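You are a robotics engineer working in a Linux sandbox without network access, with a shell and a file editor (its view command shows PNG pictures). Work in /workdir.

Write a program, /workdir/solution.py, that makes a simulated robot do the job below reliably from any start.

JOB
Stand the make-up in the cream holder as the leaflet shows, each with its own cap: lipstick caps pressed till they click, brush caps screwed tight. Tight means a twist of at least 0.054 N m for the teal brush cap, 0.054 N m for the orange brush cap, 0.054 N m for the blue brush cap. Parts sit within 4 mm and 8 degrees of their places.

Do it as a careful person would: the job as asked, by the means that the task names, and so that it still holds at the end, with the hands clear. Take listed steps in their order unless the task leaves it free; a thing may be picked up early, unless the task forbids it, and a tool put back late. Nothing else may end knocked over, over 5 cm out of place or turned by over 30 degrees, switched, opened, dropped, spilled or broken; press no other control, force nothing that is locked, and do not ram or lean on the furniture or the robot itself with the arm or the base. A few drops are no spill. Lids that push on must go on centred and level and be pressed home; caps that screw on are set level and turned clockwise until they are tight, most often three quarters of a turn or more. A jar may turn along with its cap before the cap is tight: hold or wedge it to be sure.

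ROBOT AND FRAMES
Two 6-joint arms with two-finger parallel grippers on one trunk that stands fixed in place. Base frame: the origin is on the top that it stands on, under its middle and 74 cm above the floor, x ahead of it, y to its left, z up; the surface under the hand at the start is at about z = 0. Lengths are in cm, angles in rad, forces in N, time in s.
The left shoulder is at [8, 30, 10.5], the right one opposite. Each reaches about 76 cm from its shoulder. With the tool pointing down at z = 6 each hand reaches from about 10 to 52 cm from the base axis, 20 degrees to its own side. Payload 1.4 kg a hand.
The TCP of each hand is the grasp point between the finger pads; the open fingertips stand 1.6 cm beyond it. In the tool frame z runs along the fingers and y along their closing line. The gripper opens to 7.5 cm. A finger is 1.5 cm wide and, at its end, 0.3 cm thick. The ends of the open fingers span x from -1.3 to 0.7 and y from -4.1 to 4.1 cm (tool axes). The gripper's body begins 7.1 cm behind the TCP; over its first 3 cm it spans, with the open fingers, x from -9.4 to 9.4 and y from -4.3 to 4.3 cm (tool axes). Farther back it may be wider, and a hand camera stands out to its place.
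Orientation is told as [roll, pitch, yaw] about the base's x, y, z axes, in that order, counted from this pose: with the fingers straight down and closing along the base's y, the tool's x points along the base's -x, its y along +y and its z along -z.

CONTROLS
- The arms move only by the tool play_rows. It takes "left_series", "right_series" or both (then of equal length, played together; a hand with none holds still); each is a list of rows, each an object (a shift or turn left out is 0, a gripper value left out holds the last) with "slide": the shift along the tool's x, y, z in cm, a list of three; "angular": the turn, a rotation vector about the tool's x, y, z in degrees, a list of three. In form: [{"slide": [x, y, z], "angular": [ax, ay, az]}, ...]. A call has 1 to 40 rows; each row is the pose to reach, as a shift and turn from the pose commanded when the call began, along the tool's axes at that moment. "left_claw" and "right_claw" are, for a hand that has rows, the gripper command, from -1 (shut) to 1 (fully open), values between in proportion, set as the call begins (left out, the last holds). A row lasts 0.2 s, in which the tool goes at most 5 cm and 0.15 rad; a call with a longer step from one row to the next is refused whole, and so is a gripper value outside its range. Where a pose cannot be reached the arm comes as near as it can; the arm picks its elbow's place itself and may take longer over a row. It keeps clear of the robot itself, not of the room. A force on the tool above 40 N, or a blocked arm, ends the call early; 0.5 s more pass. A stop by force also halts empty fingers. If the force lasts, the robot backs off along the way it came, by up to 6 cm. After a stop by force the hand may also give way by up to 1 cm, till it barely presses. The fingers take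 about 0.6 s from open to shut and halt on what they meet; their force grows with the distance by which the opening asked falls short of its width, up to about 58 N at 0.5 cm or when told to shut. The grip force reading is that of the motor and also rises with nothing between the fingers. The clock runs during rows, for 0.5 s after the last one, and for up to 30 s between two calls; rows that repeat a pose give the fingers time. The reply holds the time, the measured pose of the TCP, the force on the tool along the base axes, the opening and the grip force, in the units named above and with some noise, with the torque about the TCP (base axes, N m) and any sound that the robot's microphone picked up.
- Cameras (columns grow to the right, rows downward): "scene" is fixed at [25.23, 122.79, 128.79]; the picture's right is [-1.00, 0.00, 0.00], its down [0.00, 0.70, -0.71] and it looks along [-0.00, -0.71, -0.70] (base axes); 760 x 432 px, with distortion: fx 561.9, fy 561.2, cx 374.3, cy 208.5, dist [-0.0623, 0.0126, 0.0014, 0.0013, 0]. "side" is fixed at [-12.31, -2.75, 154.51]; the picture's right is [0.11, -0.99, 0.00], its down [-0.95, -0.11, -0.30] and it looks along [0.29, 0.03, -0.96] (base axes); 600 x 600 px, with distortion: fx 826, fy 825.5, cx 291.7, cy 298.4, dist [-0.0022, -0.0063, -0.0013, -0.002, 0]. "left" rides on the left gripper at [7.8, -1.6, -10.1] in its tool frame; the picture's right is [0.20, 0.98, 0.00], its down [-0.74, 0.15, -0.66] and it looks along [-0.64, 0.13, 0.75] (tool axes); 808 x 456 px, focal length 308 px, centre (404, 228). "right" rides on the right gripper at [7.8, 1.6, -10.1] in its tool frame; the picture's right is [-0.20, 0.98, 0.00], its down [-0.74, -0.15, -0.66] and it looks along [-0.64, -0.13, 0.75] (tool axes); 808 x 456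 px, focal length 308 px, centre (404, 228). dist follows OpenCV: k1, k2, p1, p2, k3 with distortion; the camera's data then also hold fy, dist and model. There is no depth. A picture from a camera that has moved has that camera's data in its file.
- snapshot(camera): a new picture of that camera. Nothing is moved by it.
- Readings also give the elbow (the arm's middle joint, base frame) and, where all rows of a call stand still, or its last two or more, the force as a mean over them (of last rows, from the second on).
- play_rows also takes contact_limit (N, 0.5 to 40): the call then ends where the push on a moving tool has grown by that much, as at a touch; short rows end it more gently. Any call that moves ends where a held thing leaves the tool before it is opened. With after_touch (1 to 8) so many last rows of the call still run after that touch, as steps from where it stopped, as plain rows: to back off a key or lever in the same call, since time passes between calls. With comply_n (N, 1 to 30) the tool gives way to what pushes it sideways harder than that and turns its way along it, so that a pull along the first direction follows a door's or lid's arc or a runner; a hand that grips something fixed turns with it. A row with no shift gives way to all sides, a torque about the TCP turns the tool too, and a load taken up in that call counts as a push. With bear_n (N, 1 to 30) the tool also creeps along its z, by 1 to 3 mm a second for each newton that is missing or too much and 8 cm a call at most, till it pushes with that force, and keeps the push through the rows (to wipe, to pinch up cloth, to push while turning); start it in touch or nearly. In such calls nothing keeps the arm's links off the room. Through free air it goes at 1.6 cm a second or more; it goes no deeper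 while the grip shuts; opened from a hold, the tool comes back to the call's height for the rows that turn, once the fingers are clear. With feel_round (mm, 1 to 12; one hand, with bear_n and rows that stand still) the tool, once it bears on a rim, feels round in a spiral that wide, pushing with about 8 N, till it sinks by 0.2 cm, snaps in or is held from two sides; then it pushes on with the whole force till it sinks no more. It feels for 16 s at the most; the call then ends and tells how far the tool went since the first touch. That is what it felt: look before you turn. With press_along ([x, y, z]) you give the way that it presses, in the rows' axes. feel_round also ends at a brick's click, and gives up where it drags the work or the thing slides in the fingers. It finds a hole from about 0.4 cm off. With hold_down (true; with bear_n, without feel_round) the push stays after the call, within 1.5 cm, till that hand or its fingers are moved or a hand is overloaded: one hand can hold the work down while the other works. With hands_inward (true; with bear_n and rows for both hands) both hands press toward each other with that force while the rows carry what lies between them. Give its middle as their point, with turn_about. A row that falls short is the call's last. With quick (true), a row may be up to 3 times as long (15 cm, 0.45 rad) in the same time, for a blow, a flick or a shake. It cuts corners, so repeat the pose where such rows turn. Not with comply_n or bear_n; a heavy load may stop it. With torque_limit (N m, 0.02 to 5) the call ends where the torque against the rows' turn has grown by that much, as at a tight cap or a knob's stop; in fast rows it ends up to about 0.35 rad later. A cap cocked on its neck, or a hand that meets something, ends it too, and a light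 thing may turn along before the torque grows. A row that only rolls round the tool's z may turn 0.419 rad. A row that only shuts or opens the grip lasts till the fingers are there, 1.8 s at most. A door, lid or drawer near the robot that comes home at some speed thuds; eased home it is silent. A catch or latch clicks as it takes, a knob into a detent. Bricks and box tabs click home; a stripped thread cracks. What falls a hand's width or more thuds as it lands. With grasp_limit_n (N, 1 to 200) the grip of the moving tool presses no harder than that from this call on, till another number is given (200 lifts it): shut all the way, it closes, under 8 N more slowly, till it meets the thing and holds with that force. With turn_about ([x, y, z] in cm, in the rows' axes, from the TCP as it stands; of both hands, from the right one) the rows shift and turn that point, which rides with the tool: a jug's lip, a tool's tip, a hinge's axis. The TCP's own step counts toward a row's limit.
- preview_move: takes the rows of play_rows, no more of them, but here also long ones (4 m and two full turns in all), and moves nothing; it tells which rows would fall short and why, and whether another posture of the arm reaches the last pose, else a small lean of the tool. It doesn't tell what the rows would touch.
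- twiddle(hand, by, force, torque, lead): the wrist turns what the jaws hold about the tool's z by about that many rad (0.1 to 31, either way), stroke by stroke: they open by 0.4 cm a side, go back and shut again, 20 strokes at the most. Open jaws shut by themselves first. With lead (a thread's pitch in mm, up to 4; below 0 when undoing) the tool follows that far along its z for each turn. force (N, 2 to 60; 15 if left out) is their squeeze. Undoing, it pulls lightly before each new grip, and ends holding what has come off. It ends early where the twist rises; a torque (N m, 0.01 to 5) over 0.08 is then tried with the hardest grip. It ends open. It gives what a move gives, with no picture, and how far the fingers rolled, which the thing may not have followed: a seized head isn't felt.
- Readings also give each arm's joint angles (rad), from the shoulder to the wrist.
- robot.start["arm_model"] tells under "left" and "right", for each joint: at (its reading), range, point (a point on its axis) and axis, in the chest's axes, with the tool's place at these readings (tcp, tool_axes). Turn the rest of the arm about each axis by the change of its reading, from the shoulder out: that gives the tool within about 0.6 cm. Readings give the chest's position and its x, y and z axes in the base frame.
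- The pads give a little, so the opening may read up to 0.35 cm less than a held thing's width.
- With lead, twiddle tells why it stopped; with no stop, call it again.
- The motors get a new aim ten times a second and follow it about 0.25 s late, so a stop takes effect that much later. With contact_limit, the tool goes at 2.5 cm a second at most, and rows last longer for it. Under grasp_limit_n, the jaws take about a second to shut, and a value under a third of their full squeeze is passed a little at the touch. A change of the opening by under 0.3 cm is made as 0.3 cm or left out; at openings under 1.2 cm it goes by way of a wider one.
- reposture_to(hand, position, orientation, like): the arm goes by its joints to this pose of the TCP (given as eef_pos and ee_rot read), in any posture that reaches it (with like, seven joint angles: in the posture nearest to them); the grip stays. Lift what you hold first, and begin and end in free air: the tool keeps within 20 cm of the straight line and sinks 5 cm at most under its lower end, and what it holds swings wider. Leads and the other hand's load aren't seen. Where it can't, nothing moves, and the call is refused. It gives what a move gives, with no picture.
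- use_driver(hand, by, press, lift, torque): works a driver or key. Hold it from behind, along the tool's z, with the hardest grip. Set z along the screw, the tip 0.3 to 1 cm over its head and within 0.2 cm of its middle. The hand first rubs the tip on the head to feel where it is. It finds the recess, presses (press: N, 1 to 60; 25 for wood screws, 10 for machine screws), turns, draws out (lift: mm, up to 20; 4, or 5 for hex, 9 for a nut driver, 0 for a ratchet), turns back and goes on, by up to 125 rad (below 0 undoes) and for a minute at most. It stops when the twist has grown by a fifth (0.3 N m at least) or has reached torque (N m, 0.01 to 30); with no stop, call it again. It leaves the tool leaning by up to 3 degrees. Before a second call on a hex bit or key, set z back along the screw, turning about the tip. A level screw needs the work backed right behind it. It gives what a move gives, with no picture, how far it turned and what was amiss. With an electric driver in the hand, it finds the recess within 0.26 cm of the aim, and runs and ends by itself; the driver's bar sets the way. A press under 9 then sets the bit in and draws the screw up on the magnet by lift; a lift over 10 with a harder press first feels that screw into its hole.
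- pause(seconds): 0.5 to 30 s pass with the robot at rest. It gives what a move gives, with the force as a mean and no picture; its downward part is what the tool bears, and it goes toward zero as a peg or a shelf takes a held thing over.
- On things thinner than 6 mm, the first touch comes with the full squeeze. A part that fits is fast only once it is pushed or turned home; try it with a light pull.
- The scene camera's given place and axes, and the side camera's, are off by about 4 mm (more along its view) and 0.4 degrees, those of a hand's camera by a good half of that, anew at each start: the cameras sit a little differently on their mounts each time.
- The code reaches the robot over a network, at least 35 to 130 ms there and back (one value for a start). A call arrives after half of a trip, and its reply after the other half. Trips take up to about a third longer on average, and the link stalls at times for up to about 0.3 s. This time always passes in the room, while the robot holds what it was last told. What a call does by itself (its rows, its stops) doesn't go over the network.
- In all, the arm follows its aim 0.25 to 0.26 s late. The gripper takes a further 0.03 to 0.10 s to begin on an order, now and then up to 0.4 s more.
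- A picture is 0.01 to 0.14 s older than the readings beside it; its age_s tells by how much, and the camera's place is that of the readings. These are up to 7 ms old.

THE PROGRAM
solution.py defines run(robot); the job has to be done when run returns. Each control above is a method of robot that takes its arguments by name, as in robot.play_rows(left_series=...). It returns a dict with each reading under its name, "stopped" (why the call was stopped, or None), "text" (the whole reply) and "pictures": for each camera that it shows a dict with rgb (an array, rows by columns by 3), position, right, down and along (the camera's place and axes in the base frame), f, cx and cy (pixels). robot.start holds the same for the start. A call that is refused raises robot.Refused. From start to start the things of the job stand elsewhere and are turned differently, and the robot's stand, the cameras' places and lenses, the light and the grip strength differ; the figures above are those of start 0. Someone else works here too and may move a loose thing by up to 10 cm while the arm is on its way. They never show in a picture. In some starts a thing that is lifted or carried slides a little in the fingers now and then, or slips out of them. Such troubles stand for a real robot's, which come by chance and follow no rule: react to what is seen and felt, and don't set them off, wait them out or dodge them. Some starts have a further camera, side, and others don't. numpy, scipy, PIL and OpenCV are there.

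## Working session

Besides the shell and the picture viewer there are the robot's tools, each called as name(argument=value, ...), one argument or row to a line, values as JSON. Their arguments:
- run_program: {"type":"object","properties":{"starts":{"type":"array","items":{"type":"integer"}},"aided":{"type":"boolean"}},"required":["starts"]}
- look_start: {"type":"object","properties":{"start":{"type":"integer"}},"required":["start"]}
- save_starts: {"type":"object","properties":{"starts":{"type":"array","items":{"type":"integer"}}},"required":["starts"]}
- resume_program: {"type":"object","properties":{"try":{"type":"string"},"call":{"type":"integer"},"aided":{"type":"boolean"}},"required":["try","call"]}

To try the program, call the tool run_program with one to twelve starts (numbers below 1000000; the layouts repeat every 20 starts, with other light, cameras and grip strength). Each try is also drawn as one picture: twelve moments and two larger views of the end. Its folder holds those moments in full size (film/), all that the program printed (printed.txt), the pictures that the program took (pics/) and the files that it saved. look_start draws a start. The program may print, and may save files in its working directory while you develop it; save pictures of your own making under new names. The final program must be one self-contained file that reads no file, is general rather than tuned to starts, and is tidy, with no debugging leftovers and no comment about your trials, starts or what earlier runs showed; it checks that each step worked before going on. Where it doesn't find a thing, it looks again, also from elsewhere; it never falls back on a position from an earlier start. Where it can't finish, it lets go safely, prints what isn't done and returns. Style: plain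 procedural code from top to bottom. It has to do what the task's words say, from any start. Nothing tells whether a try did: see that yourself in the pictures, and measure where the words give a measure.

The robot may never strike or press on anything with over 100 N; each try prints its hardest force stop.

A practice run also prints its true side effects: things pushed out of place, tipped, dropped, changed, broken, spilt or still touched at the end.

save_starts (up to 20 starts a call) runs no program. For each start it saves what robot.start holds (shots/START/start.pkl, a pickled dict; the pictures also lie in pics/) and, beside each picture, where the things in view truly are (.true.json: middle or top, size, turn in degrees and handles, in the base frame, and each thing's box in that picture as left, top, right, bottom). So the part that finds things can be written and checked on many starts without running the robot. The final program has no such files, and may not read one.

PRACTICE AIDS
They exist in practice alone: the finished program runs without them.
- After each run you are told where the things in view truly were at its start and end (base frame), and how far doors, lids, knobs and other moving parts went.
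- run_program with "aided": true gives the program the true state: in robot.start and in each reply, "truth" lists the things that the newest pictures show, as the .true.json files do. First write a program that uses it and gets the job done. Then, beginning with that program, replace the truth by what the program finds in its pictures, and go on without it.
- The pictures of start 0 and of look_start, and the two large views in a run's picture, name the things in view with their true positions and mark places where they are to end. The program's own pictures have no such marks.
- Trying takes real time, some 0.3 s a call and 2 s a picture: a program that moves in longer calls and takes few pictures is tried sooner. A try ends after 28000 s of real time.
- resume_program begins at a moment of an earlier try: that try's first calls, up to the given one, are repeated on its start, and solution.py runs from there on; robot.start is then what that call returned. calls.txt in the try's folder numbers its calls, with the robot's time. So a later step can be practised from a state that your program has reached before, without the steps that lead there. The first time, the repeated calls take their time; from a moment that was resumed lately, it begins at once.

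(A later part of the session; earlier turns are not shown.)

View /workdir/runs/002_start8/pics/000_side.png

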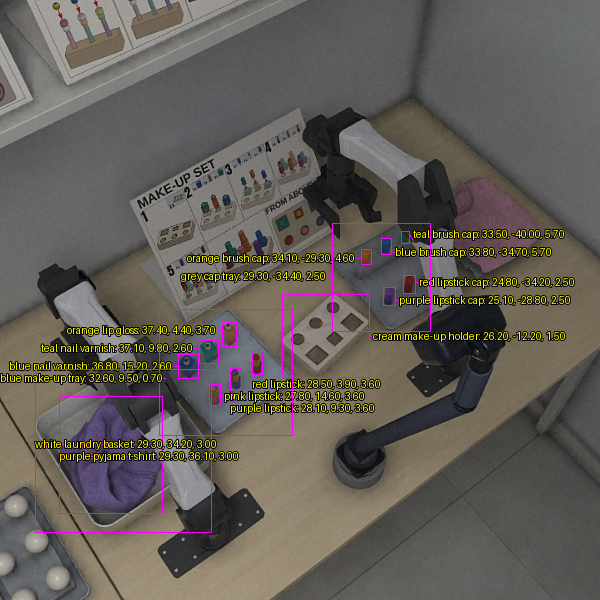

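```bash
cd /workdir; cat > util.py <<'E'
import json,glob,pickle,os,cv2,numpy as np
def truth(i):
    th={}
    for f in glob.glob(f'/workdir/shots/{i}/pics/*.true.json'):
        for t in json.load(open(f))['things']: th[t['name']]=t
    return th
def start(i): return pickle.load(open(f'/workdir/shots/{i}/start.pkl','rb'))
def proj(p,X):
    X=np.atleast_2d(X)-p['position']
    x=X@p['right']/(X@p['along']); y=X@p['down']/(X@p['along'])
    if 'dist' in p:
        k1,k2,p1,p2,k3=p['dist']; r=x*x+y*y; g=1+k1*r+k2*r*r+k3*r**3
        x,y=x*g+2*p1*x*y+p2*(r+2*x*x), y*g+p1*(r+2*y*y)+2*p2*x*y
    return np.stack([p['cx']+p['f']*x,p['cy']+p.get('fy',p['f'])*y],-1)
def ortho(p,z,x0=5,x1=70,y0=-50,y1=45,s=6):
    xs=np.arange(x1,x0,-1/s); ys=np.arange(y1,y0,-1/s)
    X,Y=np.meshgrid(xs,ys,indexing='ij')
    uv=proj(p,np.stack([X.ravel(),Y.ravel(),np.full(X.size,z)],-1)).reshape(*X.shape,2).astype('float32')
    return cv2.remap(p['rgb'],uv[...,0],uv[...,1],cv2.INTER_CUBIC)
def sheet(ims,n,fn,rgb=True):
    H=max(i.shape[0] for i in ims);W=max(i.shape[1] for i in ims)
    ims=[np.pad(i,((0,H-i.shape[0]),(0,W-i.shape[1]),(0,0))) for i in ims]
    while len(ims)%n: ims.append(np.zeros_like(ims[0]))
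    o=np.vstack([np.hstack(ims[k:k+n]) for k in range(0,len(ims),n)])
    cv2.imwrite(fn,o[...,::-1] if rgb else o)
E
python3 -c "
from util import *
ids=sorted(map(int,os.listdir('shots')),key=lambda i:(i%20,i))
for i in ids:
    s=start(i);th=truth(i)
    print(i,list(s['pictures']),s['pictures']['scene']['position'],s['pictures']['scene']['f'],s['pictures']['left']['f'],s['pictures']['left']['rgb'].shape,th['cream make-up holder']['centre'],th['cream make-up holder']['yaw'],[th.get(n,{}).get('centre',[0])[:2] for n in ('orange lip gloss','red lipstick','teal brush cap')])
ims=[]
for i in ids[1::2]:
    s=start(i)
    o=ortho(s['pictures']['side'],0,x0=15,x1=85,y0=-42,y1=38,s=4.8)
    o=np.clip(o*(150/o.mean()),0,255).astype('uint8').copy()
    cv2.putText(o,str(i),(5,20),0,0.7,(255,255,0),2); ims.append(o)
sheet(ims,5,'v/a.png')
"
```

```text
0 ['scene', 'right', 'left', 'side'] [ 25.23 122.79 128.79] 561.9 308.3 (456, 808, 3) [38.4, 1.2, 1.5] -27.0 [[35.3, 18.1], [26.3, 18.9], [41.3, -25.7]]
20 ['scene', 'right', 'left', 'side'] [ 39.99   0.27 127.96] 561.9 308.3 (456, 808, 3) [38.4, 1.2, 1.5] -27.0 [[35.3, 18.1], [26.3, 18.9], [41.3, -25.7]]
1 ['scene', 'right', 'left', 'side'] [-98.55 131.5   84.34] 561.9 308.3 (456, 808, 3) [38.4, 0.4, 1.5] -21.0 [[39.5, 17.3], [30.6, 15.7], [43.2, -25.1]]
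21 ['scene', 'right', 'left', 'side'] [ 37.08   6.06 131.09] 561.9 308.3 (456, 808, 3) [38.4, 0.4, 1.5] -21.0 [[39.5, 17.3], [30.6, 15.7], [43.2, -25.1]]
2 ['scene', 'right', 'left', 'side'] [ 38.4   -0.36 129.72] 561.9 308.3 (456, 808, 3) [41.2, -7.1, 1.5] 71.0 [[41.3, 9.3], [32.3, 9.3], [37.6, -34.0]]
22 ['scene', 'right', 'left', 'side'] [ 47.39  30.83 117.83] 561.9 308.3 (456, 808, 3) [41.2, -7.1, 1.5] 71.0 [[41.3, 9.3], [32.3, 9.3], [37.6, -34.0]]
3 ['scene', 'right', 'left', 'side'] [ 33.51  22.09 132.07] 561.9 308.3 (456, 808, 3) [37.4, -7.2, 1.5] 88.0 [[43.2, 7.6], [34.2, 7.9], [34.5, -33.0]]
23 ['scene', 'right', 'left', 'side'] [  3.07 100.41 109.89] 561.9 308.3 (456, 808, 3) [37.4, -7.2, 1.5] 88.0 [[43.2, 7.6], [34.2, 7.9], [34.5, -33.0]]
4 ['scene', 'right', 'left', 'side'] [ 26.28  29.37 130.52] 561.9 308.3 (456, 808, 3) [32.1, -2.5, 1.5] -73.0 [[38.1, 13.7], [29.1, 13.5], [37.0, -29.4]]
24 ['scene', 'right', 'left', 'side'] [ 22.1   82.49 108.44] 561.9 308.3 (456, 808, 3) [32.1, -2.5, 1.5] -73.0 [[38.1, 13.7], [29.1, 13.5], [37.0, -29.4]]
5 ['scene', 'right', 'left', 'side'] [-55.11 163.75 104.74] 561.9 308.3 (456, 808, 3) [26.7, -3.4, 1.5] 16.0 [[34.0, 11.0], [25.0, 10.7], [34.8, -29.9]]
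45 ['scene', 'right', 'left', 'side'] [-45.78 132.4   87.26] 561.9 308.3 (456, 808, 3) [26.7, -3.4, 1.5] 16.0 [[34.0, 11.0], [25.0, 10.7], [34.8, -29.9]]
6 ['scene', 'right', 'left', 'side'] [ 42.78  -7.38 121.04] 560.1 308.3 (456, 808, 3) [35.3, -1.8, 1.5] 117.0 [[36.3, 14.3], [27.3, 14.3], [36.3, -30.7]]
66 ['scene', 'right', 'left', 'side'] [-96.31 146.69 124.37] 561.9 308.3 (456, 808, 3) [35.3, -1.8, 1.5] 117.0 [[36.3, 14.3], [27.3, 14.3], [36.3, -30.7]]
7 ['scene', 'right', 'left', 'side'] [ 35.74  17.62 126.92] 561.9 308.3 (456, 808, 3) [30.3, -8.1, 1.5] 19.0 [[33.9, 8.3], [24.9, 7.4], [36.2, -34.0]]
87 ['scene', 'right', 'left', 'side'] [ 49.96  29.57 111.63] 561.9 308.3 (456, 808, 3) [30.3, -8.1, 1.5] 19.0 [[33.9, 8.3], [24.9, 7.4], [36.2, -34.0]]
8 ['scene', 'right', 'left', 'side'] [-157.93   87.09   92.5 ] 561.9 308.3 (456, 808, 3) [26.2, -12.2, 1.5] 99.0 [[37.4, 4.4], [28.5, 3.9], [33.5, -40.0]]
108 ['scene', 'right', 'left', 'side'] [ 41.72  21.69 120.62] 561.9 308.3 (456, 808, 3) [26.2, -12.2, 1.5] 99.0 [[37.4, 4.4], [28.5, 3.9], [33.5, -40.0]]
9 ['scene', 'right', 'left', 'side'] [-82.5  135.42  84.54] 561.9 308.3 (456, 808, 3) [27.8, -2.7, 1.5] 54.0 [[36.3, 14.3], [27.3, 14.3], [36.3, -30.7]]
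129 ['scene', 'right', 'left', 'side'] [ 43.38   7.33 122.33] 561.9 308.3 (456, 808, 3) [27.8, -2.7, 1.5] 54.0 [[36.3, 14.3], [27.3, 14.3], [36.3, -30.7]]
10 ['scene', 'right', 'left', 'side'] [ 43.33   6.63 121.92] 561.9 308.3 (456, 808, 3) [34.3, -2.9, 1.5] 160.0 [[36.9, 12.8], [27.9, 13.6], [37.5, -28.5]]
1010 ['scene', 'right', 'left', 'side'] [-71.61 134.75  87.81] 561.9 308.3 (456, 808, 3) [34.3, -2.9, 1.5] 160.0 [[36.9, 12.8], [27.9, 13.6], [37.5, -28.5]]
11 ['scene', 'right', 'left', 'side'] [ 28.08  42.61 130.18] 561.9 308.3 (456, 808, 3) [32.4, -7.7, 1.5] -162.0 [[43.2, 9.0], [34.3, 8.7], [34.3, -35.0]]
2011 ['scene', 'right', 'left', 'side'] [-94.59 165.63  94.49] 561.9 308.3 (456, 808, 3) [32.4, -7.7, 1.5] -162.0 [[43.2, 9.0], [34.3, 8.7], [34.3, -35.0]]
12 ['scene', 'right', 'left', 'side'] [-118.77   83.01  122.99] 561.9 308.3 (456, 808, 3) [37.4, -9.3, 1.5] -10.0 [[34.9, 6.5], [25.9, 6.8], [42.6, -34.7]]
30012 ['scene', 'right', 'left', 'side'] [ 42.26 116.99 120.62] 561.9 308.3 (456, 808, 3) [37.4, -9.3, 1.5] -10.0 [[34.9, 6.5], [25.9, 6.8], [42.6, -34.7]]
13 ['scene', 'right', 'left', 'side'] [ 32.11  12.43 129.  ] 556.9 308.3 (456, 808, 3) [31.0, -5.1, 1.5] -161.0 [[32.9, 9.6], [24.0, 10.8], [36.3, -30.7]]
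40013 ['scene', 'right', 'left', 'side'] [ 39.55 -10.12 123.55] 561.9 308.3 (456, 808, 3) [31.0, -5.1, 1.5] -161.0 [[32.9, 9.6], [24.0, 10.8], [36.3, -30.7]]
14 ['scene', 'right', 'left', 'side'] [ 26.48 116.02 130.7 ] 561.9 308.3 (456, 808, 3) [35.7, -2.7, 1.5] 155.0 [[35.7, 13.1], [26.7, 13.4], [33.5, -29.9]]
500014 ['scene', 'right', 'left', 'side'] [-64.67 201.35 122.96] 561.9 308.3 (456, 808, 3) [35.7, -2.7, 1.5] 155.0 [[35.7, 13.1], [26.7, 13.4], [33.5, -29.9]]
15 ['scene', 'right', 'left', 'side'] [ 48.66   0.87 117.44] 561.9 308.3 (456, 808, 3) [33.8, -2.1, 1.5] 141.0 [[36.2, 14.6], [27.2, 14.5], [35.5, -29.7]]
600015 ['scene', 'right', 'left', 'side'] [-111.61  157.91  105.82] 561.9 308.3 (456, 808, 3) [33.8, -2.1, 1.5] 141.0 [[36.2, 14.6], [27.2, 14.5], [35.5, -29.7]]
16 ['scene', 'right', 'left', 'side'] [ 54.92   0.54 115.49] 561.9 308.3 (456, 808, 3) [38.0, 2.7, 1.5] 30.0 [[42.6, 18.2], [33.6, 17.8], [38.4, -24.7]]
716 ['scene', 'right', 'left', 'side'] [ 31.36 -28.15 131.42] 561.9 308.3 (456, 808, 3) [38.0, 2.7, 1.5] 30.0 [[42.6, 18.2], [33.6, 17.8], [38.4, -24.7]]
17 ['scene', 'right', 'left', 'side'] [ 33.34   4.54 128.57] 551.5 308.3 (456, 808, 3) [26.3, -5.5, 1.5] 156.0 [[36.3, 9.3], [27.3, 9.3], [35.2, -32.7]]
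817 ['scene', 'right', 'left', 'side'] [ 48.77  36.93 108.65] 561.9 308.3 (456, 808, 3) [26.3, -5.5, 1.5] 156.0 [[36.3, 9.3], [27.3, 9.3], [35.2, -32.7]]
18 ['scene', 'right', 'left', 'side'] [ 45.81  28.15 120.95] 561.9 308.3 (456, 808, 3) [36.1, -8.6, 1.5] 19.0 [[35.1, 6.6], [26.2, 7.9], [36.6, -33.6]]
918 ['scene', 'right', 'left', 'side'] [ 49.04   9.44 121.47] 561.9 308.3 (456, 808, 3) [36.1, -8.6, 1.5] 19.0 [[35.1, 6.6], [26.2, 7.9], [36.6, -33.6]]
19 ['scene', 'right', 'left', 'side'] [-122.26   86.15  124.4 ] 561.9 308.3 (456, 808, 3) [37.1, 7.5, 1.5] -107.0 [[37.7, 24.3], [28.7, 23.6], [36.3, -20.7]]
999999 ['scene', 'right', 'left', 'side'] [-118.78  134.49  134.19] 561.9 308.3 (456, 808, 3) [37.1, 7.5, 1.5] -107.0 [[37.7, 24.3], [28.7, 23.6], [36.3, -20.7]]
```

View /workdir/v/a.png

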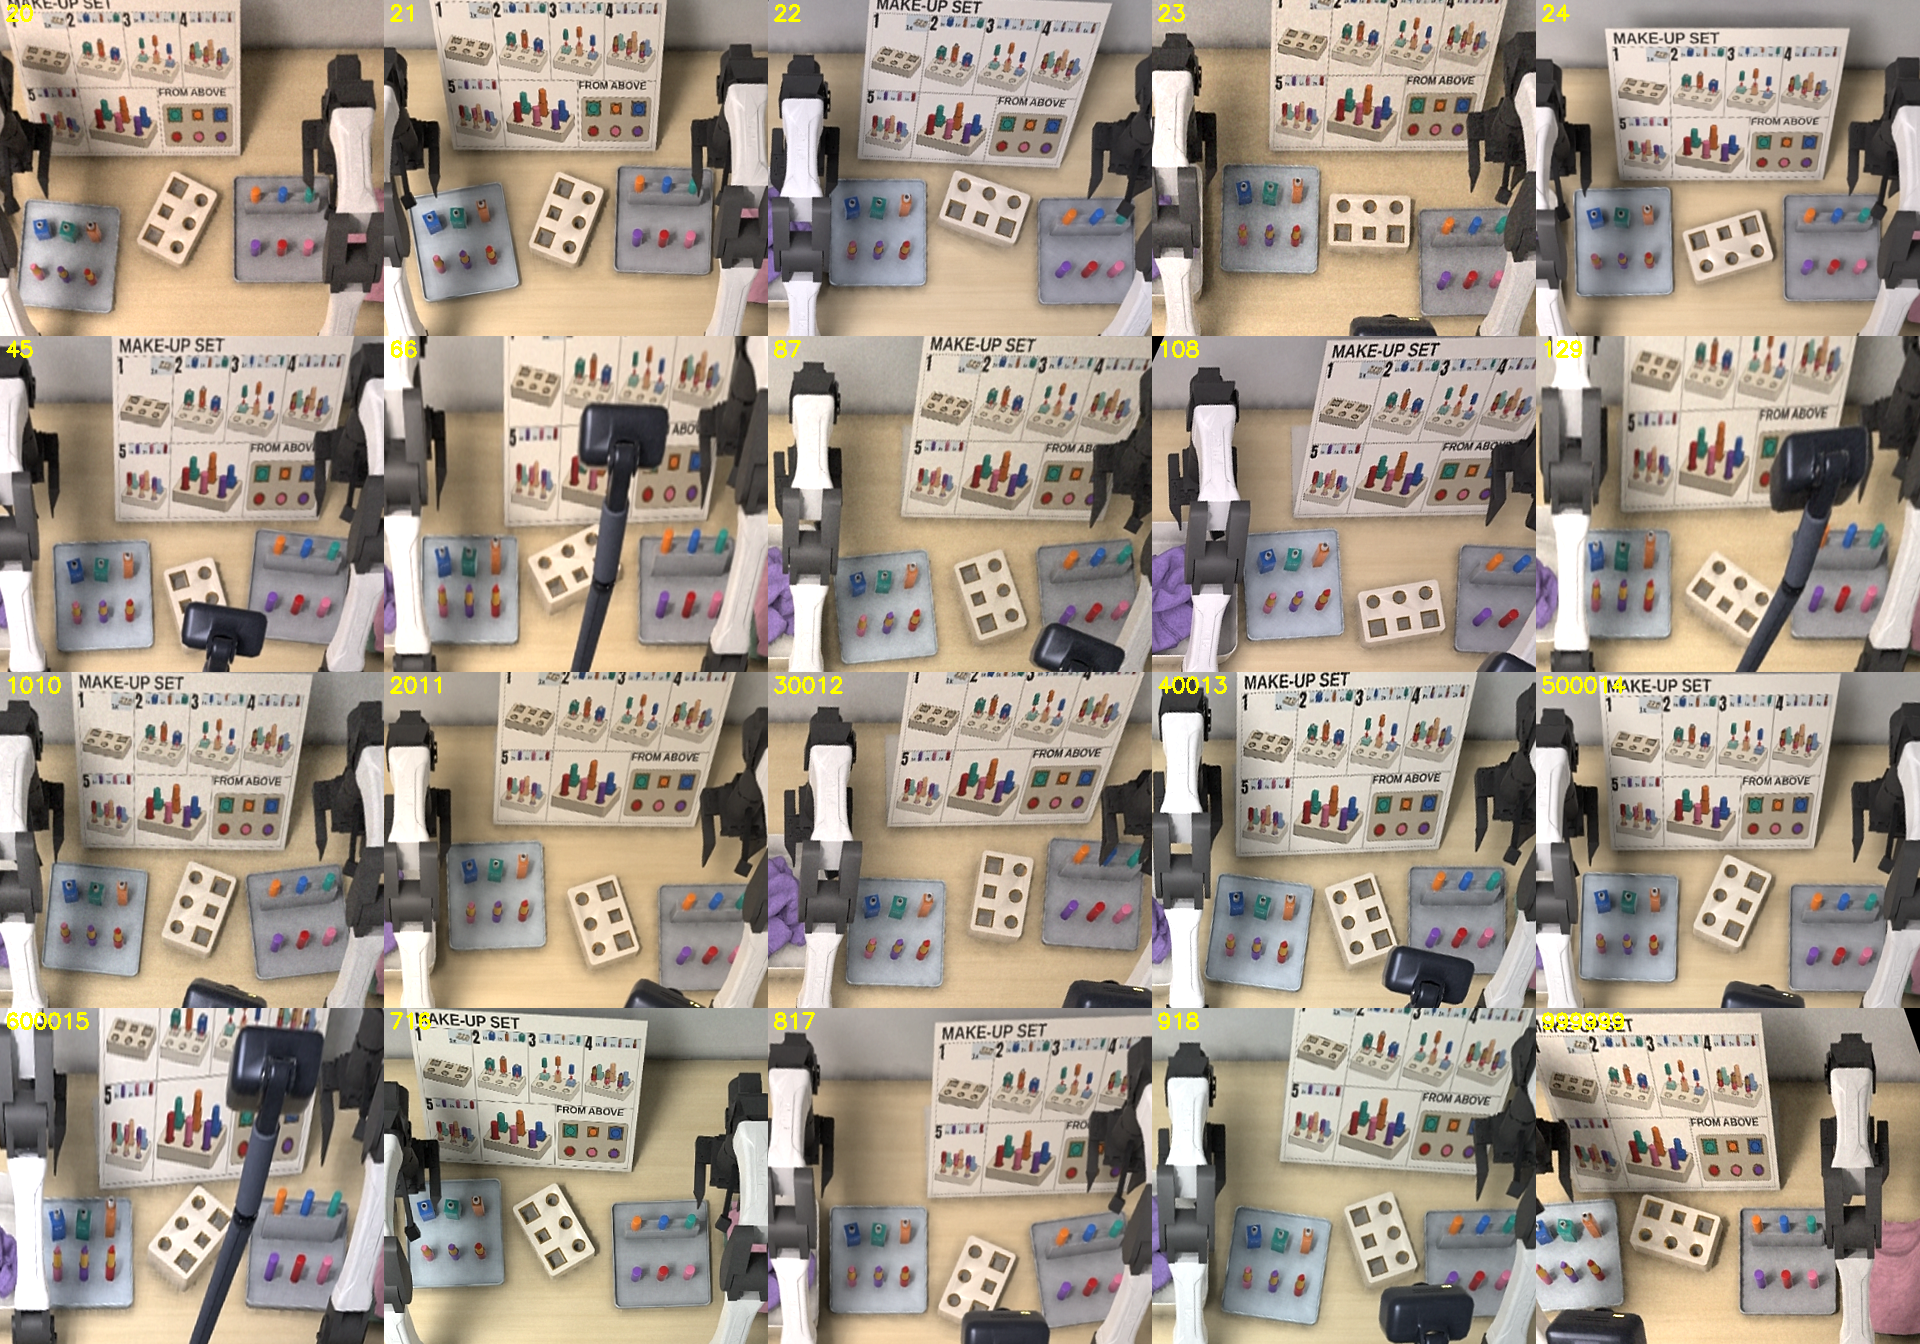

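```bash
cd /workdir; cat > kin.py <<'E'
import numpy as np
from scipy.spatial.transform import Rotation as Rot
def fk(m,q):
    R=np.eye(3);p=np.zeros(3);ax=[];pt=[]
    for a,o,d in zip(m['axis'],m['point'],np.array(q)-m['at']):
        a=np.array(a,float);o=np.array(o,float);n=np.linalg.norm(a)
        if n<.5: continue
        a=a/n
        ax.append(R@a);pt.append(R@o+p)
        S=Rot.from_rotvec(a*d).as_matrix()
        p=p+R@(o-S@o);R=R@S
    t=R@m['tcp']+p
    J=np.array([np.r_[np.cross(a,t-o),a] for a,o in zip(ax,pt)]).T
    return t+[0,0,10.5],R@np.array(m['tool_axes']).T,J
IDX=[0,1,3,4,5,6]
def ik(m,p,R,q=None):
    q=np.array(m['at'] if q is None else q,float)
    for i in range(60):
        t,S,J=fk(m,q)
        e=np.r_[p-t,Rot.from_matrix(R@S.T).as_rotvec()]
        W=np.array([1,1,1,20,20,20.])
        d=np.linalg.solve((J*W[:,None]).T@(J*W[:,None])+0.05*np.eye(6),(J*W[:,None]).T@(e*W))
        q[IDX]+=d/max(1,abs(d).max()/0.3)
        if abs(e*W).max()<1e-3:break
    return q,abs(e*W).max()
DOWN=np.diag([-1.,1,-1])
def ori(yaw,tilt): return Rot.from_euler('ZY',[yaw,-tilt],degrees=True).as_matrix()@DOWN
E
python3 -c "
from util import *;from kin import *
s=start(0);m=s['arm_model']['right']
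print('min tilt (deg) for q5<=1.50; rows z, cols r')
rs=range(16,60,3)
print('   ',*['%3d'%r for r in rs])
for z in (4,6,8,10,12,14,16,18,20,24):
    o=[]
    for r in rs:
        for t in range(0,60):
            q,e=ik(m,np.array([6+r,-30,z]),ori(0,t))
            if e<.01 and q[4]<1.5:break
        o.append(t)
    print('%3d'%z,*['%3d'%t for t in o])
for i in range(20):
    th=truth(i);h=th['cream make-up holder'];a=np.radians(h['yaw']);R=np.array([[np.cos(a),-np.sin(a)],[np.sin(a),np.cos(a)]])
    P=np.array([[x,y] for y in (2.3,-2.5) for x in (-5.4,0,5.4)])@R.T+h['centre'][:2]
    print(i,'L',np.linalg.norm(P-[6,30],axis=1).round(),'R',np.linalg.norm(P-[6,-30],axis=1).round())
"
```

```text
min tilt (deg) for q5<=1.50; rows z, cols r
     16  19  22  25  28  31  34  37  40  43  46  49  52  55  58
  4   0   0   0   0   0   0   0   0   0   0   2   8  15  21  28
  6   0   0   0   0   0   0   0   0   0   0   4  10  16  23  30
  8   0   0   0   0   0   0   0   0   0   1   6  12  18  25  31
 10   0   0   0   0   0   0   0   0   0   4   9  14  20  27  33
 12   0   0   0   0   0   0   0   0   3   7  11  17  23  29  35
 14   0   0   0   0   0   0   0   3   6  10  14  19  25  31  38
 16   0   0   0   0   0   1   3   6   9  13  17  22  28  34  40
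 18   7   4   3   3   4   5   7  10  13  16  20  25  31  37  42
 20  13  10   9   8   9  10  11  13  16  19  23  28  34  39  45
 24  25  21  19  18  18  18  19  21  23  26  30  35  40  45  51
0 L [38. 43. 48. 39. 44. 49.] R [46. 47. 49. 41. 43. 45.]
1 L [38. 43. 48. 40. 45. 50.] R [45. 47. 49. 40. 42. 45.]
2 L [52. 49. 47. 56. 53. 51.] R [36. 41. 45. 40. 44. 48.]
3 L [51. 47. 43. 54. 50. 47.] R [34. 37. 41. 38. 41. 44.]
4 L [38. 43. 48. 36. 41. 46.] R [43. 40. 38. 39. 36. 33.]
5 L [36. 37. 39. 41. 42. 43.] R [31. 35. 39. 28. 32. 37.]
6 L [48. 43. 37. 49. 44. 39.] R [37. 38. 40. 42. 43. 45.]
7 L [42. 43. 45. 47. 48. 49.] R [29. 34. 39. 27. 32. 37.]
8 L [51. 46. 41. 53. 48. 43.] R [22. 25. 28. 27. 29. 32.]
9 L [39. 37. 36. 44. 42. 40.] R [30. 35. 40. 30. 35. 41.]
10 L [49. 45. 40. 47. 42. 37.] R [40. 37. 35. 44. 41. 39.]
11 L [50. 48. 47. 46. 44. 42.] R [39. 34. 29. 41. 36. 31.]
12 L [45. 49. 53. 48. 52. 56.] R [36. 39. 43. 32. 36. 40.]
13 L [47. 45. 44. 43. 41. 39.] R [39. 34. 29. 41. 36. 32.]
14 L [50. 45. 40. 48. 43. 38.] R [41. 38. 36. 45. 43. 41.]
15 L [48. 43. 38. 47. 42. 37.] R [38. 37. 37. 43. 42. 42.]
16 L [38. 40. 42. 43. 44. 46.] R [41. 46. 52. 40. 45. 50.]
17 L [47. 42. 38. 44. 39. 35.] R [32. 30. 29. 36. 34. 33.]
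18 L [45. 47. 49. 50. 51. 53.] R [33. 38. 43. 31. 36. 42.]
19 L [39. 41. 43. 35. 36. 38.] R [55. 50. 45. 53. 48. 43.]
```

```bash
cd /workdir; cat > dev.py <<'E'
import numpy as np, pickle, time
from scipy.spatial.transform import Rotation as Rot
DOWN=np.diag([-1.,1,-1])
def ori(yaw,tilt): return Rot.from_euler('ZY',[yaw,-tilt],degrees=True).as_matrix()@DOWN
def pose(r,h): return np.array(r[h+'_eef_pos'],float),Rot.from_euler('xyz',r[h+'_ee_rot']).as_matrix()@DOWN
class Log:
    def __init__(s,robot):
        s.r=robot;s.start=robot.start;s.Refused=robot.Refused;s.log=[('start',{},robot.start)];s.last=robot.start
    def __getattr__(s,n):
        def f(**k):
            o=getattr(s.r,n)(**k);s.log.append((n,k,o))
            if 'left_eef_pos' in o: s.last=o
            return o
        return f
    def save(s): pickle.dump(s.log,open('log.pkl','wb'))
def rows_to(p0,R0,p1,R1,step=3.,ang=6.,hold=1):
    d=R0.T@(p1-p0);w=Rot.from_matrix(R0.T@R1).as_rotvec(degrees=True)
    n=int(max(1,np.ceil(np.linalg.norm(d)/step),np.ceil(np.linalg.norm(w)/ang)))
    return [{'slide':(d*min(k/n,1)).tolist(),'angular':(w*min(k/n,1)).tolist()} for k in range(1,n+1+hold)]
E
cat > solution.py <<'E'
import numpy as np
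from scipy.spatial.transform import Rotation as Rot
E
cat dev.py > solution.py; cat >> solution.py <<'E'
def run(robot):
    R=Log(robot)
    cmd={h:pose(R.start,h) for h in ('left','right')}
    print(R.preview_move(left_series=[{'slide':[0,0,-15],'angular':[0,0,0]}])['text'])
    def go(h,p,O,**k):
        p=np.array(p,float)
        r=R.play_rows(**{h+'_series':rows_to(*cmd[h],p,O)},**k);cmd[h]=(p,O)
        q,S=pose(r,h)
        print(h,p,'err',(q-p).round(2),Rot.from_matrix(S@O.T).as_rotvec(degrees=True).round(2),r['t'],r['stopped'],r[h+'_wrist_force'],list(r.get('pictures',{})))
        return r
    r=go('left',[36,29,15],ori(0,5));print(r['text'])
    r=R.snapshot(camera='left');print(r['text'],r.keys())
    for p,y,t in (([30,25,17],0,10),([33,24,13],0,0),([29,24,12],0,0),([33,18,13],-25,5),([40,22,12],20,5),([34,12,17],-35,15),([40,4,12],-40,15),([40,2,9],-20,15),([42,2,8],-60,10),([36,20,16],0,10)):
        go('left',p,ori(y,t));R.snapshot(camera='left')
    for p,y,t in (([36,-22,18],0,10),([34,-21,14],0,5),([41,-20,13],0,5),([42,-15,13],30,8),([34,-15,12],30,0),([34,-10,17],35,15),([40,-2,12],40,15),([41,0,8],70,10),([39,0,8],10,10),([36,-20,16],0,10)):
        go('right',p,ori(y,t));R.snapshot(camera='right')
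    R.save()
E
```

```text
(no output)
```

run_program(
  starts=[0],
  aided=true,
)

```text
start 0: the program ran to its end; ended at 40 s after 43 calls; force stops 0; side effects: none; picture: runs/004_start0/film.png
truly, at the start (base frame, cm): cream make-up holder middle [38.4, 1.2, 1.5], turned -27.0 degrees; red lipstick middle [26.3, 18.9, 3.6], turned -95.0 degrees; pink lipstick middle [27.3, 29.7, 3.6], turned -95.0 degrees; purple lipstick middle [26.8, 24.3, 3.6], turned -95.0 degrees; teal nail varnish middle [35.8, 23.5, 2.6], turned -105.0 degrees; orange lip gloss middle [35.3, 18.1, 3.7], turned -93.0 degrees; blue nail varnish middle [36.3, 28.8, 2.6], turned -81.0 degrees; red lipstick cap middle [32.3, -20.3, 2.5], turned 90.0 degrees; pink lipstick cap middle [32.3, -25.7, 2.5], turned 90.0 degrees; purple lipstick cap middle [32.3, -14.9, 2.5], turned 90.0 degrees; teal brush cap middle [41.3, -25.7, 5.7], turned 90.0 degrees; orange brush cap middle [41.3, -14.9, 4.6], turned 90.0 degrees; blue brush cap middle [41.3, -20.3, 5.7], turned 90.0 degrees; grey cap tray middle [36.8, -20.3, 2.5], turned -90.0 degrees; blue make-up tray middle [31.3, 23.9, 0.7], turned -95.0 degrees; folded pink t-shirt middle [32.8, -43.1, 3.1], turned -89.0 degrees
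truly, at the end (base frame, cm): cream make-up holder middle [38.4, 1.2, 1.5], turned -27.0 degrees; red lipstick middle [26.3, 18.9, 3.6], turned -95.0 degrees; pink lipstick middle [27.3, 29.7, 3.6], turned -95.0 degrees; purple lipstick middle [26.8, 24.3, 3.6], turned -95.0 degrees; teal nail varnish middle [35.8, 23.5, 2.6], turned -105.0 degrees; orange lip gloss middle [35.3, 18.1, 3.7], turned -93.0 degrees; blue nail varnish middle [36.3, 28.8, 2.6], turned -81.0 degrees; red lipstick cap middle [32.3, -20.3, 2.5], turned 90.0 degrees; pink lipstick cap middle [32.3, -25.7, 2.5], turned 90.0 degrees; purple lipstick cap middle [32.3, -14.9, 2.5], turned 90.0 degrees; teal brush cap middle [41.3, -25.7, 5.7], turned 90.0 degrees; orange brush cap middle [41.3, -14.9, 4.6], turned 90.0 degrees; blue brush cap middle [41.3, -20.3, 5.7], turned 90.0 degrees; grey cap tray middle [36.8, -20.3, 2.5], turned -90.0 degrees; blue make-up tray middle [31.3, 23.9, 0.7], turned -95.0 degrees; folded pink t-shirt middle [32.8, -43.1, 3.1], turned -89.0 degrees
es: [0.021, 0.209, 0.0, 1.475, 1.377, 1.567, 0.016]
left_elbow: [13.51, 29.78, 36.29]
right_eef_pos: [39.92, -29.69, 12.81]
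right_ee_rot: [0.004, 0.017, -0.002]
right_wrist_force: [0.2, -0.6, 0.2]
right_torque: [0.0, -0.04, -0.01]
right_gripper_width: 7.51
right_gripper_force: 0.1
right_joint angles: [0.005, 0.457, 0.0, 1.251, 1.45, 1.567, 0.009]
right_elbow: [19.68, -29.89, 34.19]
left joints allow a turn about the tool's z of: [2.094, -2.094]
chest position: [-0.01, -0.01, 10.49]
chest axes: [[1.0, 0.0, 0.0], [0.0, 1.0, 0.0], [0.0, 0.0, 1.0]]
taken dict_keys(['stopped', 'text', 'taken', 'truth', 'pictures'])
left [30. 25. 17.] err [0.07 0.   0.  ] [-0.51  0.32 -0.2 ] 2.7 None [1.3, 0.2, 1.5] []
left [33. 24. 13.] err [-0.12 -0.08 -0.19] [ 0.17 -0.17 -0.11] 4.0 None [-0.9, 0.4, -1.2] []
left [29. 24. 12.] err [ 0.12 -0.05 -0.1 ] [ 0.29  0.17 -0.  ] 5.2 None [1.0, 0.3, -0.1] []
left [33. 18. 13.] err [-0.09  0.01 -0.01] [0.08 0.17 0.48] 7.0 None [-3.1, 1.5, -2.3] []
left [40. 22. 12.] err [-0.1  -0.17  0.08] [-0.38 -0.12 -0.33] 9.5 None [-4.8, 0.4, -1.5] []
left [34. 12. 17.] err [ 0.06  0.09 -0.21] [0.13 0.38 0.71] 12.3 None [2.3, -0.2, -0.4] []
left [40.  4. 12.] err [ 0.01 -0.04  0.08] [-0.2  -0.07  0.26] 14.0 None [0.9, -0.4, 1.8] []
left [40.  2.  9.] err [-0.07  0.08  0.34] [-0.16  0.05 -0.21] 15.6 None [-0.1, 0.8, 0.2] []
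left [42.  2.  8.] err [ 0.03 -0.1   0.2 ] [-0.17 -0.56  0.08] 17.9 None [-0.2, -0.3, 1.3] []
left [36. 20. 16.] err [ 0.15 -0.16 -0.12] [-0.11  0.2  -0.42] 20.9 None [1.7, -0.4, 0.5] []
right [ 36. -22.  18.] err [ 0.18 -0.14 -0.24] [0.23 0.2  0.15] 22.6 None [-0.2, -0.7, -0.9] []
right [ 34. -21.  14.] err [ 0.07 -0.24 -0.08] [-0.23 -0.1   0.09] 23.9 None [1.4, 0.9, 2.5] []
right [ 41. -20.  13.] err [-0.32 -0.08 -0.09] [-0.29 -0.33 -0.03] 25.3 None [-1.8, -1.3, -1.6] []
right [ 42. -15.  13.] err [-0.06 -0.13  0.12] [-0.3   0.07 -0.35] 27.4 None [-0.9, -0.8, -1.3] []
right [ 34. -15.  12.] err [ 0.19  0.04 -0.33] [0.13 0.01 0.31] 29.1 None [-1.8, -1.5, -1.3] []
right [ 34. -10.  17.] err [-0.13  0.06 -0.42] [-0.25  0.65  0.05] 30.6 None [-0.1, 0.0, 0.5] []
right [40. -2. 12.] err [-0.08 -0.27  0.09] [-0.16  0.37 -0.55] 32.2 None [-1.3, -1.3, -0.6] []
right [41.  0.  8.] err [ 0.14 -0.13  0.18] [-0.27 -0.32 -0.45] 34.3 None [-1.5, -1.7, 0.6] []
right [39.  0.  8.] err [ 0.15  0.12 -0.34] [0.05 0.33 0.5 ] 37.3 None [0.8, 1.1, -0.2] []
right [ 36. -20.  16.] err [ 0.15  0.15 -0.24] [-0.68  0.37 -0.23] 39.8 None [0.0, 0.4, -1.2] []
```

```bash
cd /workdir; ls runs/004_start0 runs/004_start0/pics | head -40; head -8 runs/004_start0/printed.txt; head -5 runs/004_start0/calls.txt; python3 -c "
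from util import *
L=pickle.load(open('runs/004_start0/log.pkl','rb'))
ims=[list(o['pictures'].values())[0]['rgb'] for n,k,o in L if n=='snapshot']
ims=[np.clip(i*1.5,0,255).astype('uint8') for i in ims]
sheet([ims[i] for i in (1,3,5,6,7,8,11,12,14,18)],2,'v/a.png')
"
```

```text
runs/004_start0:
calls.txt
film
film.png
log.pkl
pics
printed.txt
solution.py

runs/004_start0/pics:
000_left.json
000_left.png
000_right.json
000_right.png
000_scene.json
000_scene.png
000_side.json
000_side.png
003_left.json
003_left.png
005_left.json
005_left.png
007_left.json
007_left.png
010_left.json
010_left.png
012_left.json
012_left.png
014_left.json
014_left.png
017_left.json
017_left.png
019_left.json
019_left.png
021_left.json
021_left.png
024_left.json
024_left.png
026_left.json
026_left.png
left hand would fall short: row 1 (row 1: joint 4 at its end (1 is at the shoulder); short by 12.7 cm and 0.0 rad; no clear posture reaches the last pose from here; it does with the tool turned by [0.0, -0.524, 0.0] rad about the base axes)
left [36. 29. 15.] err [0.01 0.22 0.21] [-0.28  0.42 -0.31] 1.2 None [1.0, -0.3, 1.1] []
t: 1.2
left_eef_pos: [36.01, 29.22, 15.21]
left_ee_rot: [-0.005, -0.08, -0.005]
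left_wrist_force: [1.0, -0.3, 1.1]
left_torque: [0.02, -0.01, 0.03]
left_gripper_width: 7.51
1 0.1 s preview_move
2 1.2 s play_rows
3 1.3 s snapshot
4 2.7 s play_rows
5 2.8 s snapshot
```

View /workdir/v/a.png

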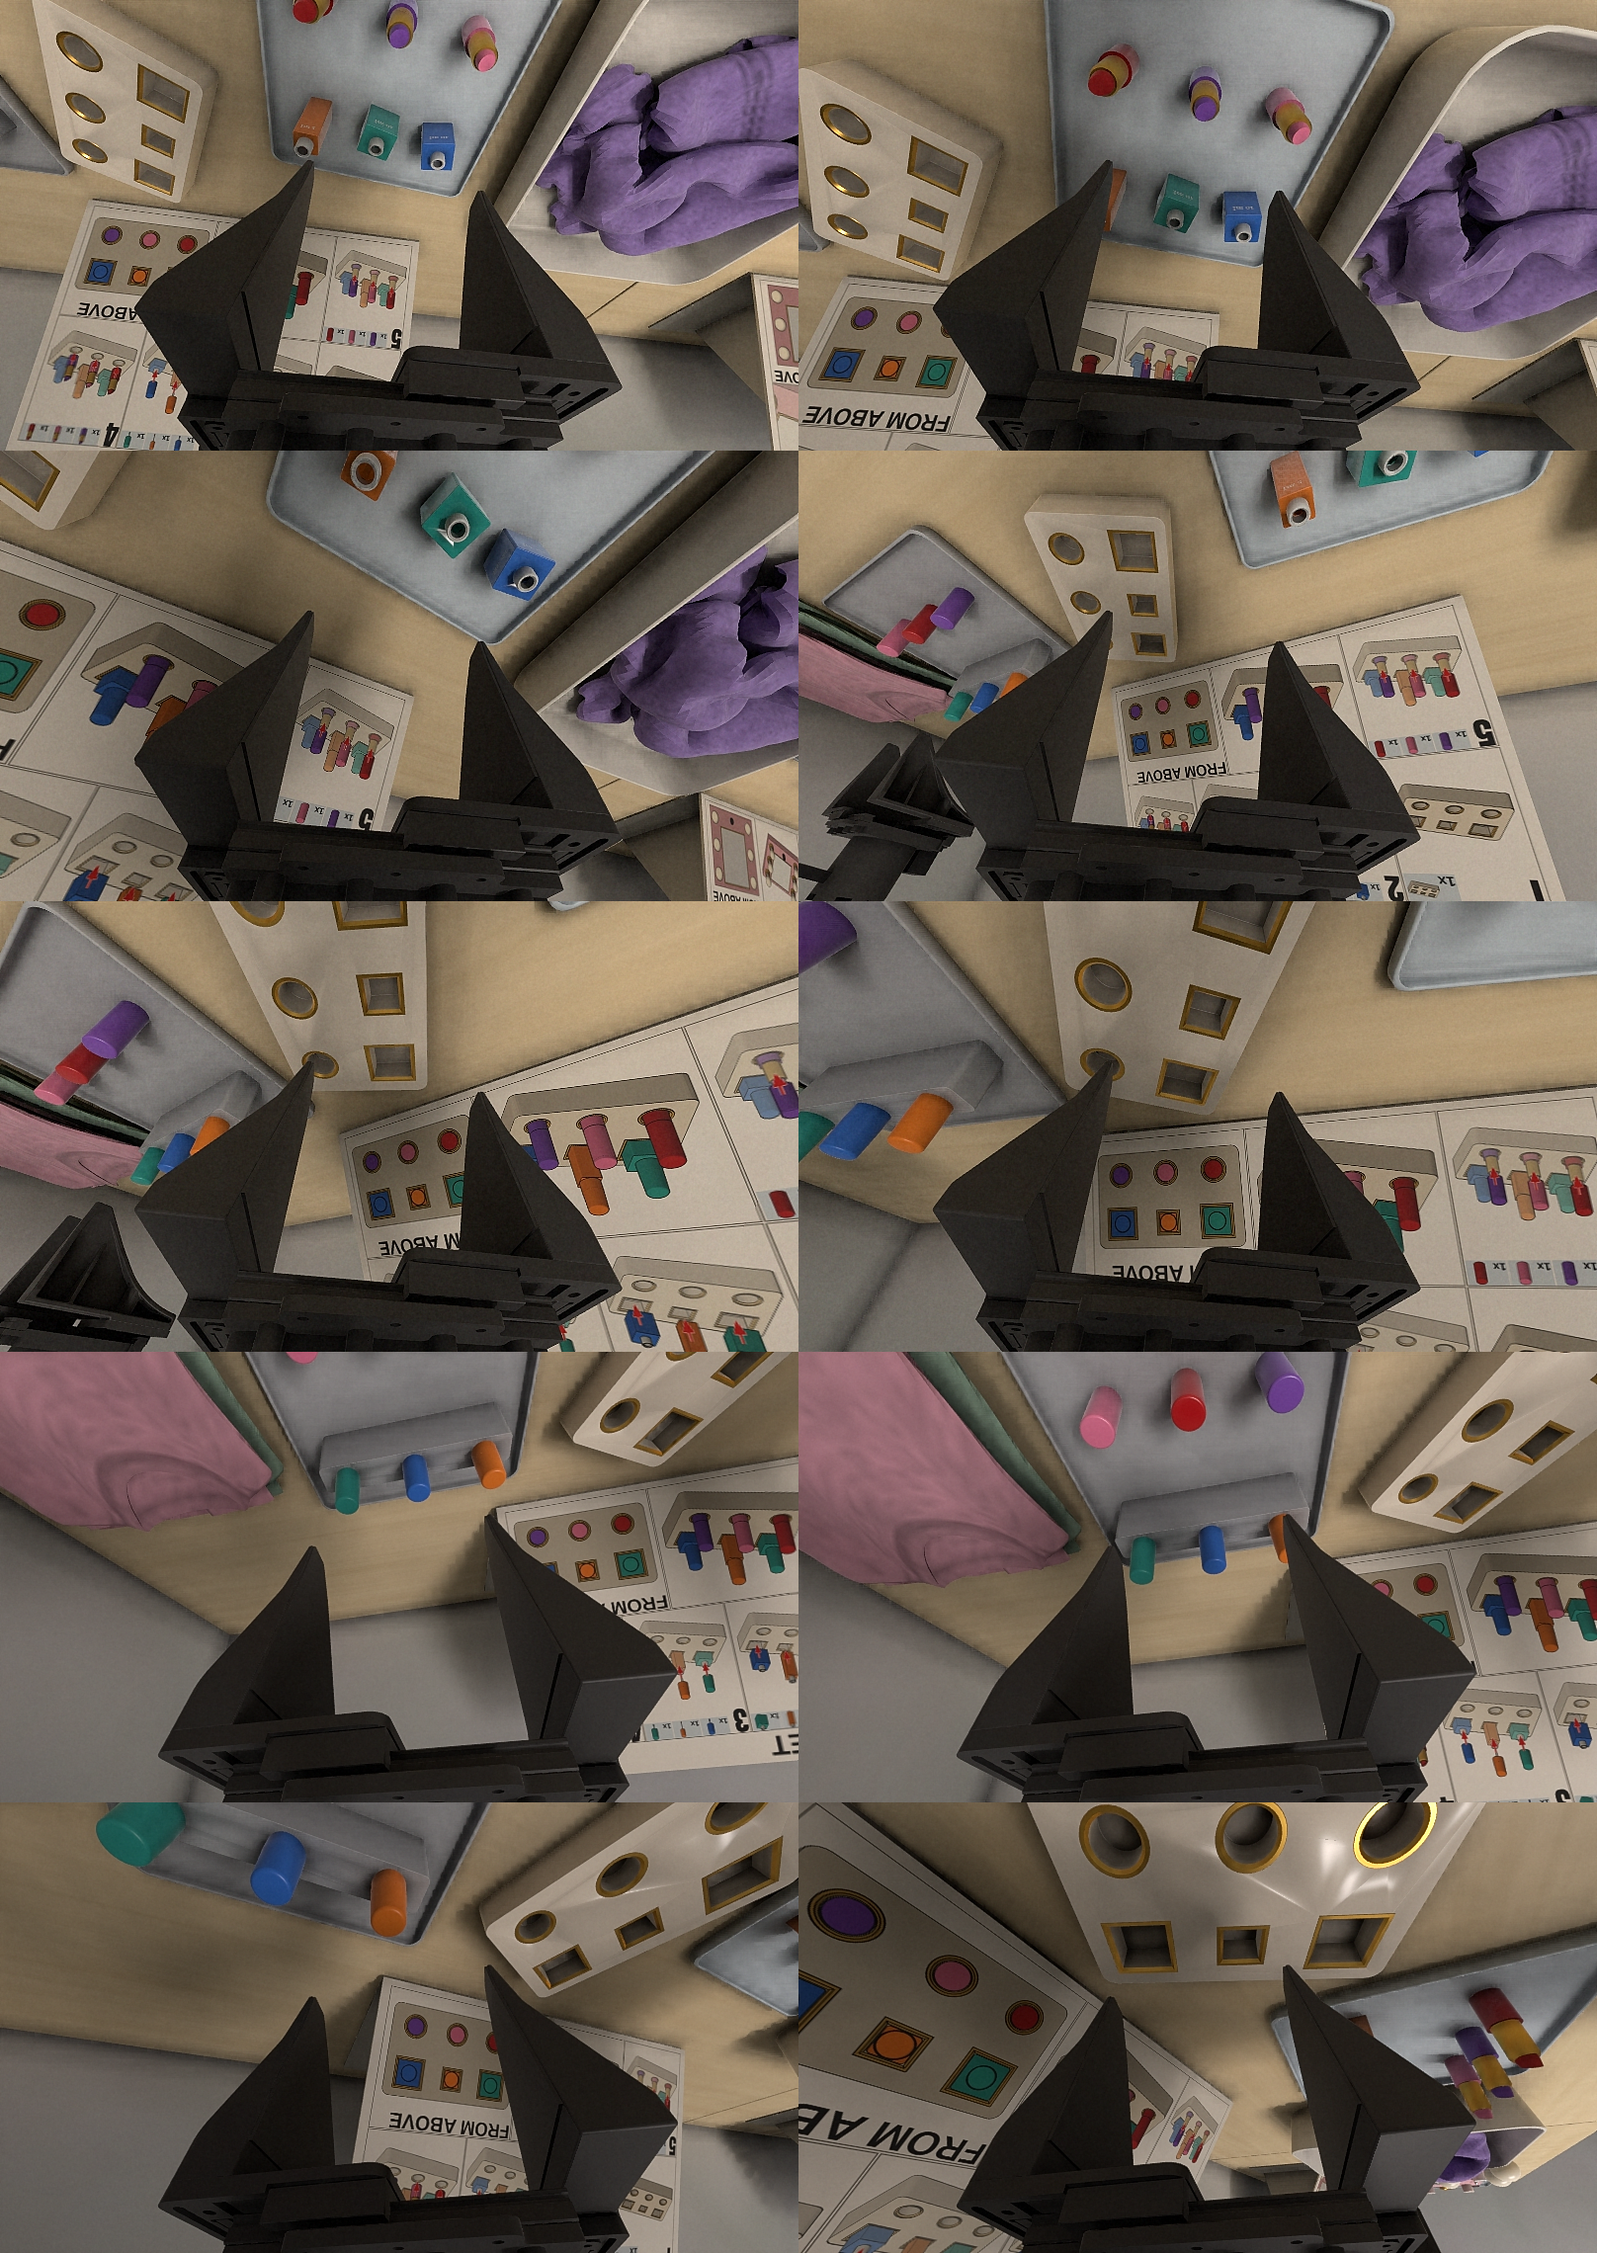

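```bash
cd /workdir; cat >> util.py <<'E'
def load(run): return pickle.load(open(glob.glob(f'/workdir/runs/{run}*/log.pkl')[0],'rb'))
def pics(L): return [(k['camera'],list(o['pictures'].values())[0]) for n,k,o in L if n=='snapshot']
def crop(im,x,y,w,h,s,g=1.6):
    return cv2.resize(np.clip(im[max(y,0):y+h,max(x,0):x+w]*float(g),0,255).astype('uint8'),None,fx=s,fy=s,interpolation=cv2.INTER_CUBIC)
E
python3 -c "
from util import *
P=[p['rgb'] for c,p in pics(load('004'))]
sheet([crop(P[18],290,0,360,190,2.6),crop(P[18],640,170,165,170,2.9),crop(P[5],330,0,250,165,3.6),crop(P[3],270,30,270,130,3.3),crop(P[4],250,0,330,200,2.8),crop(P[13],300,0,400,200,2.3)],2,'v/a.png')
"
```

```text
(no output)
```

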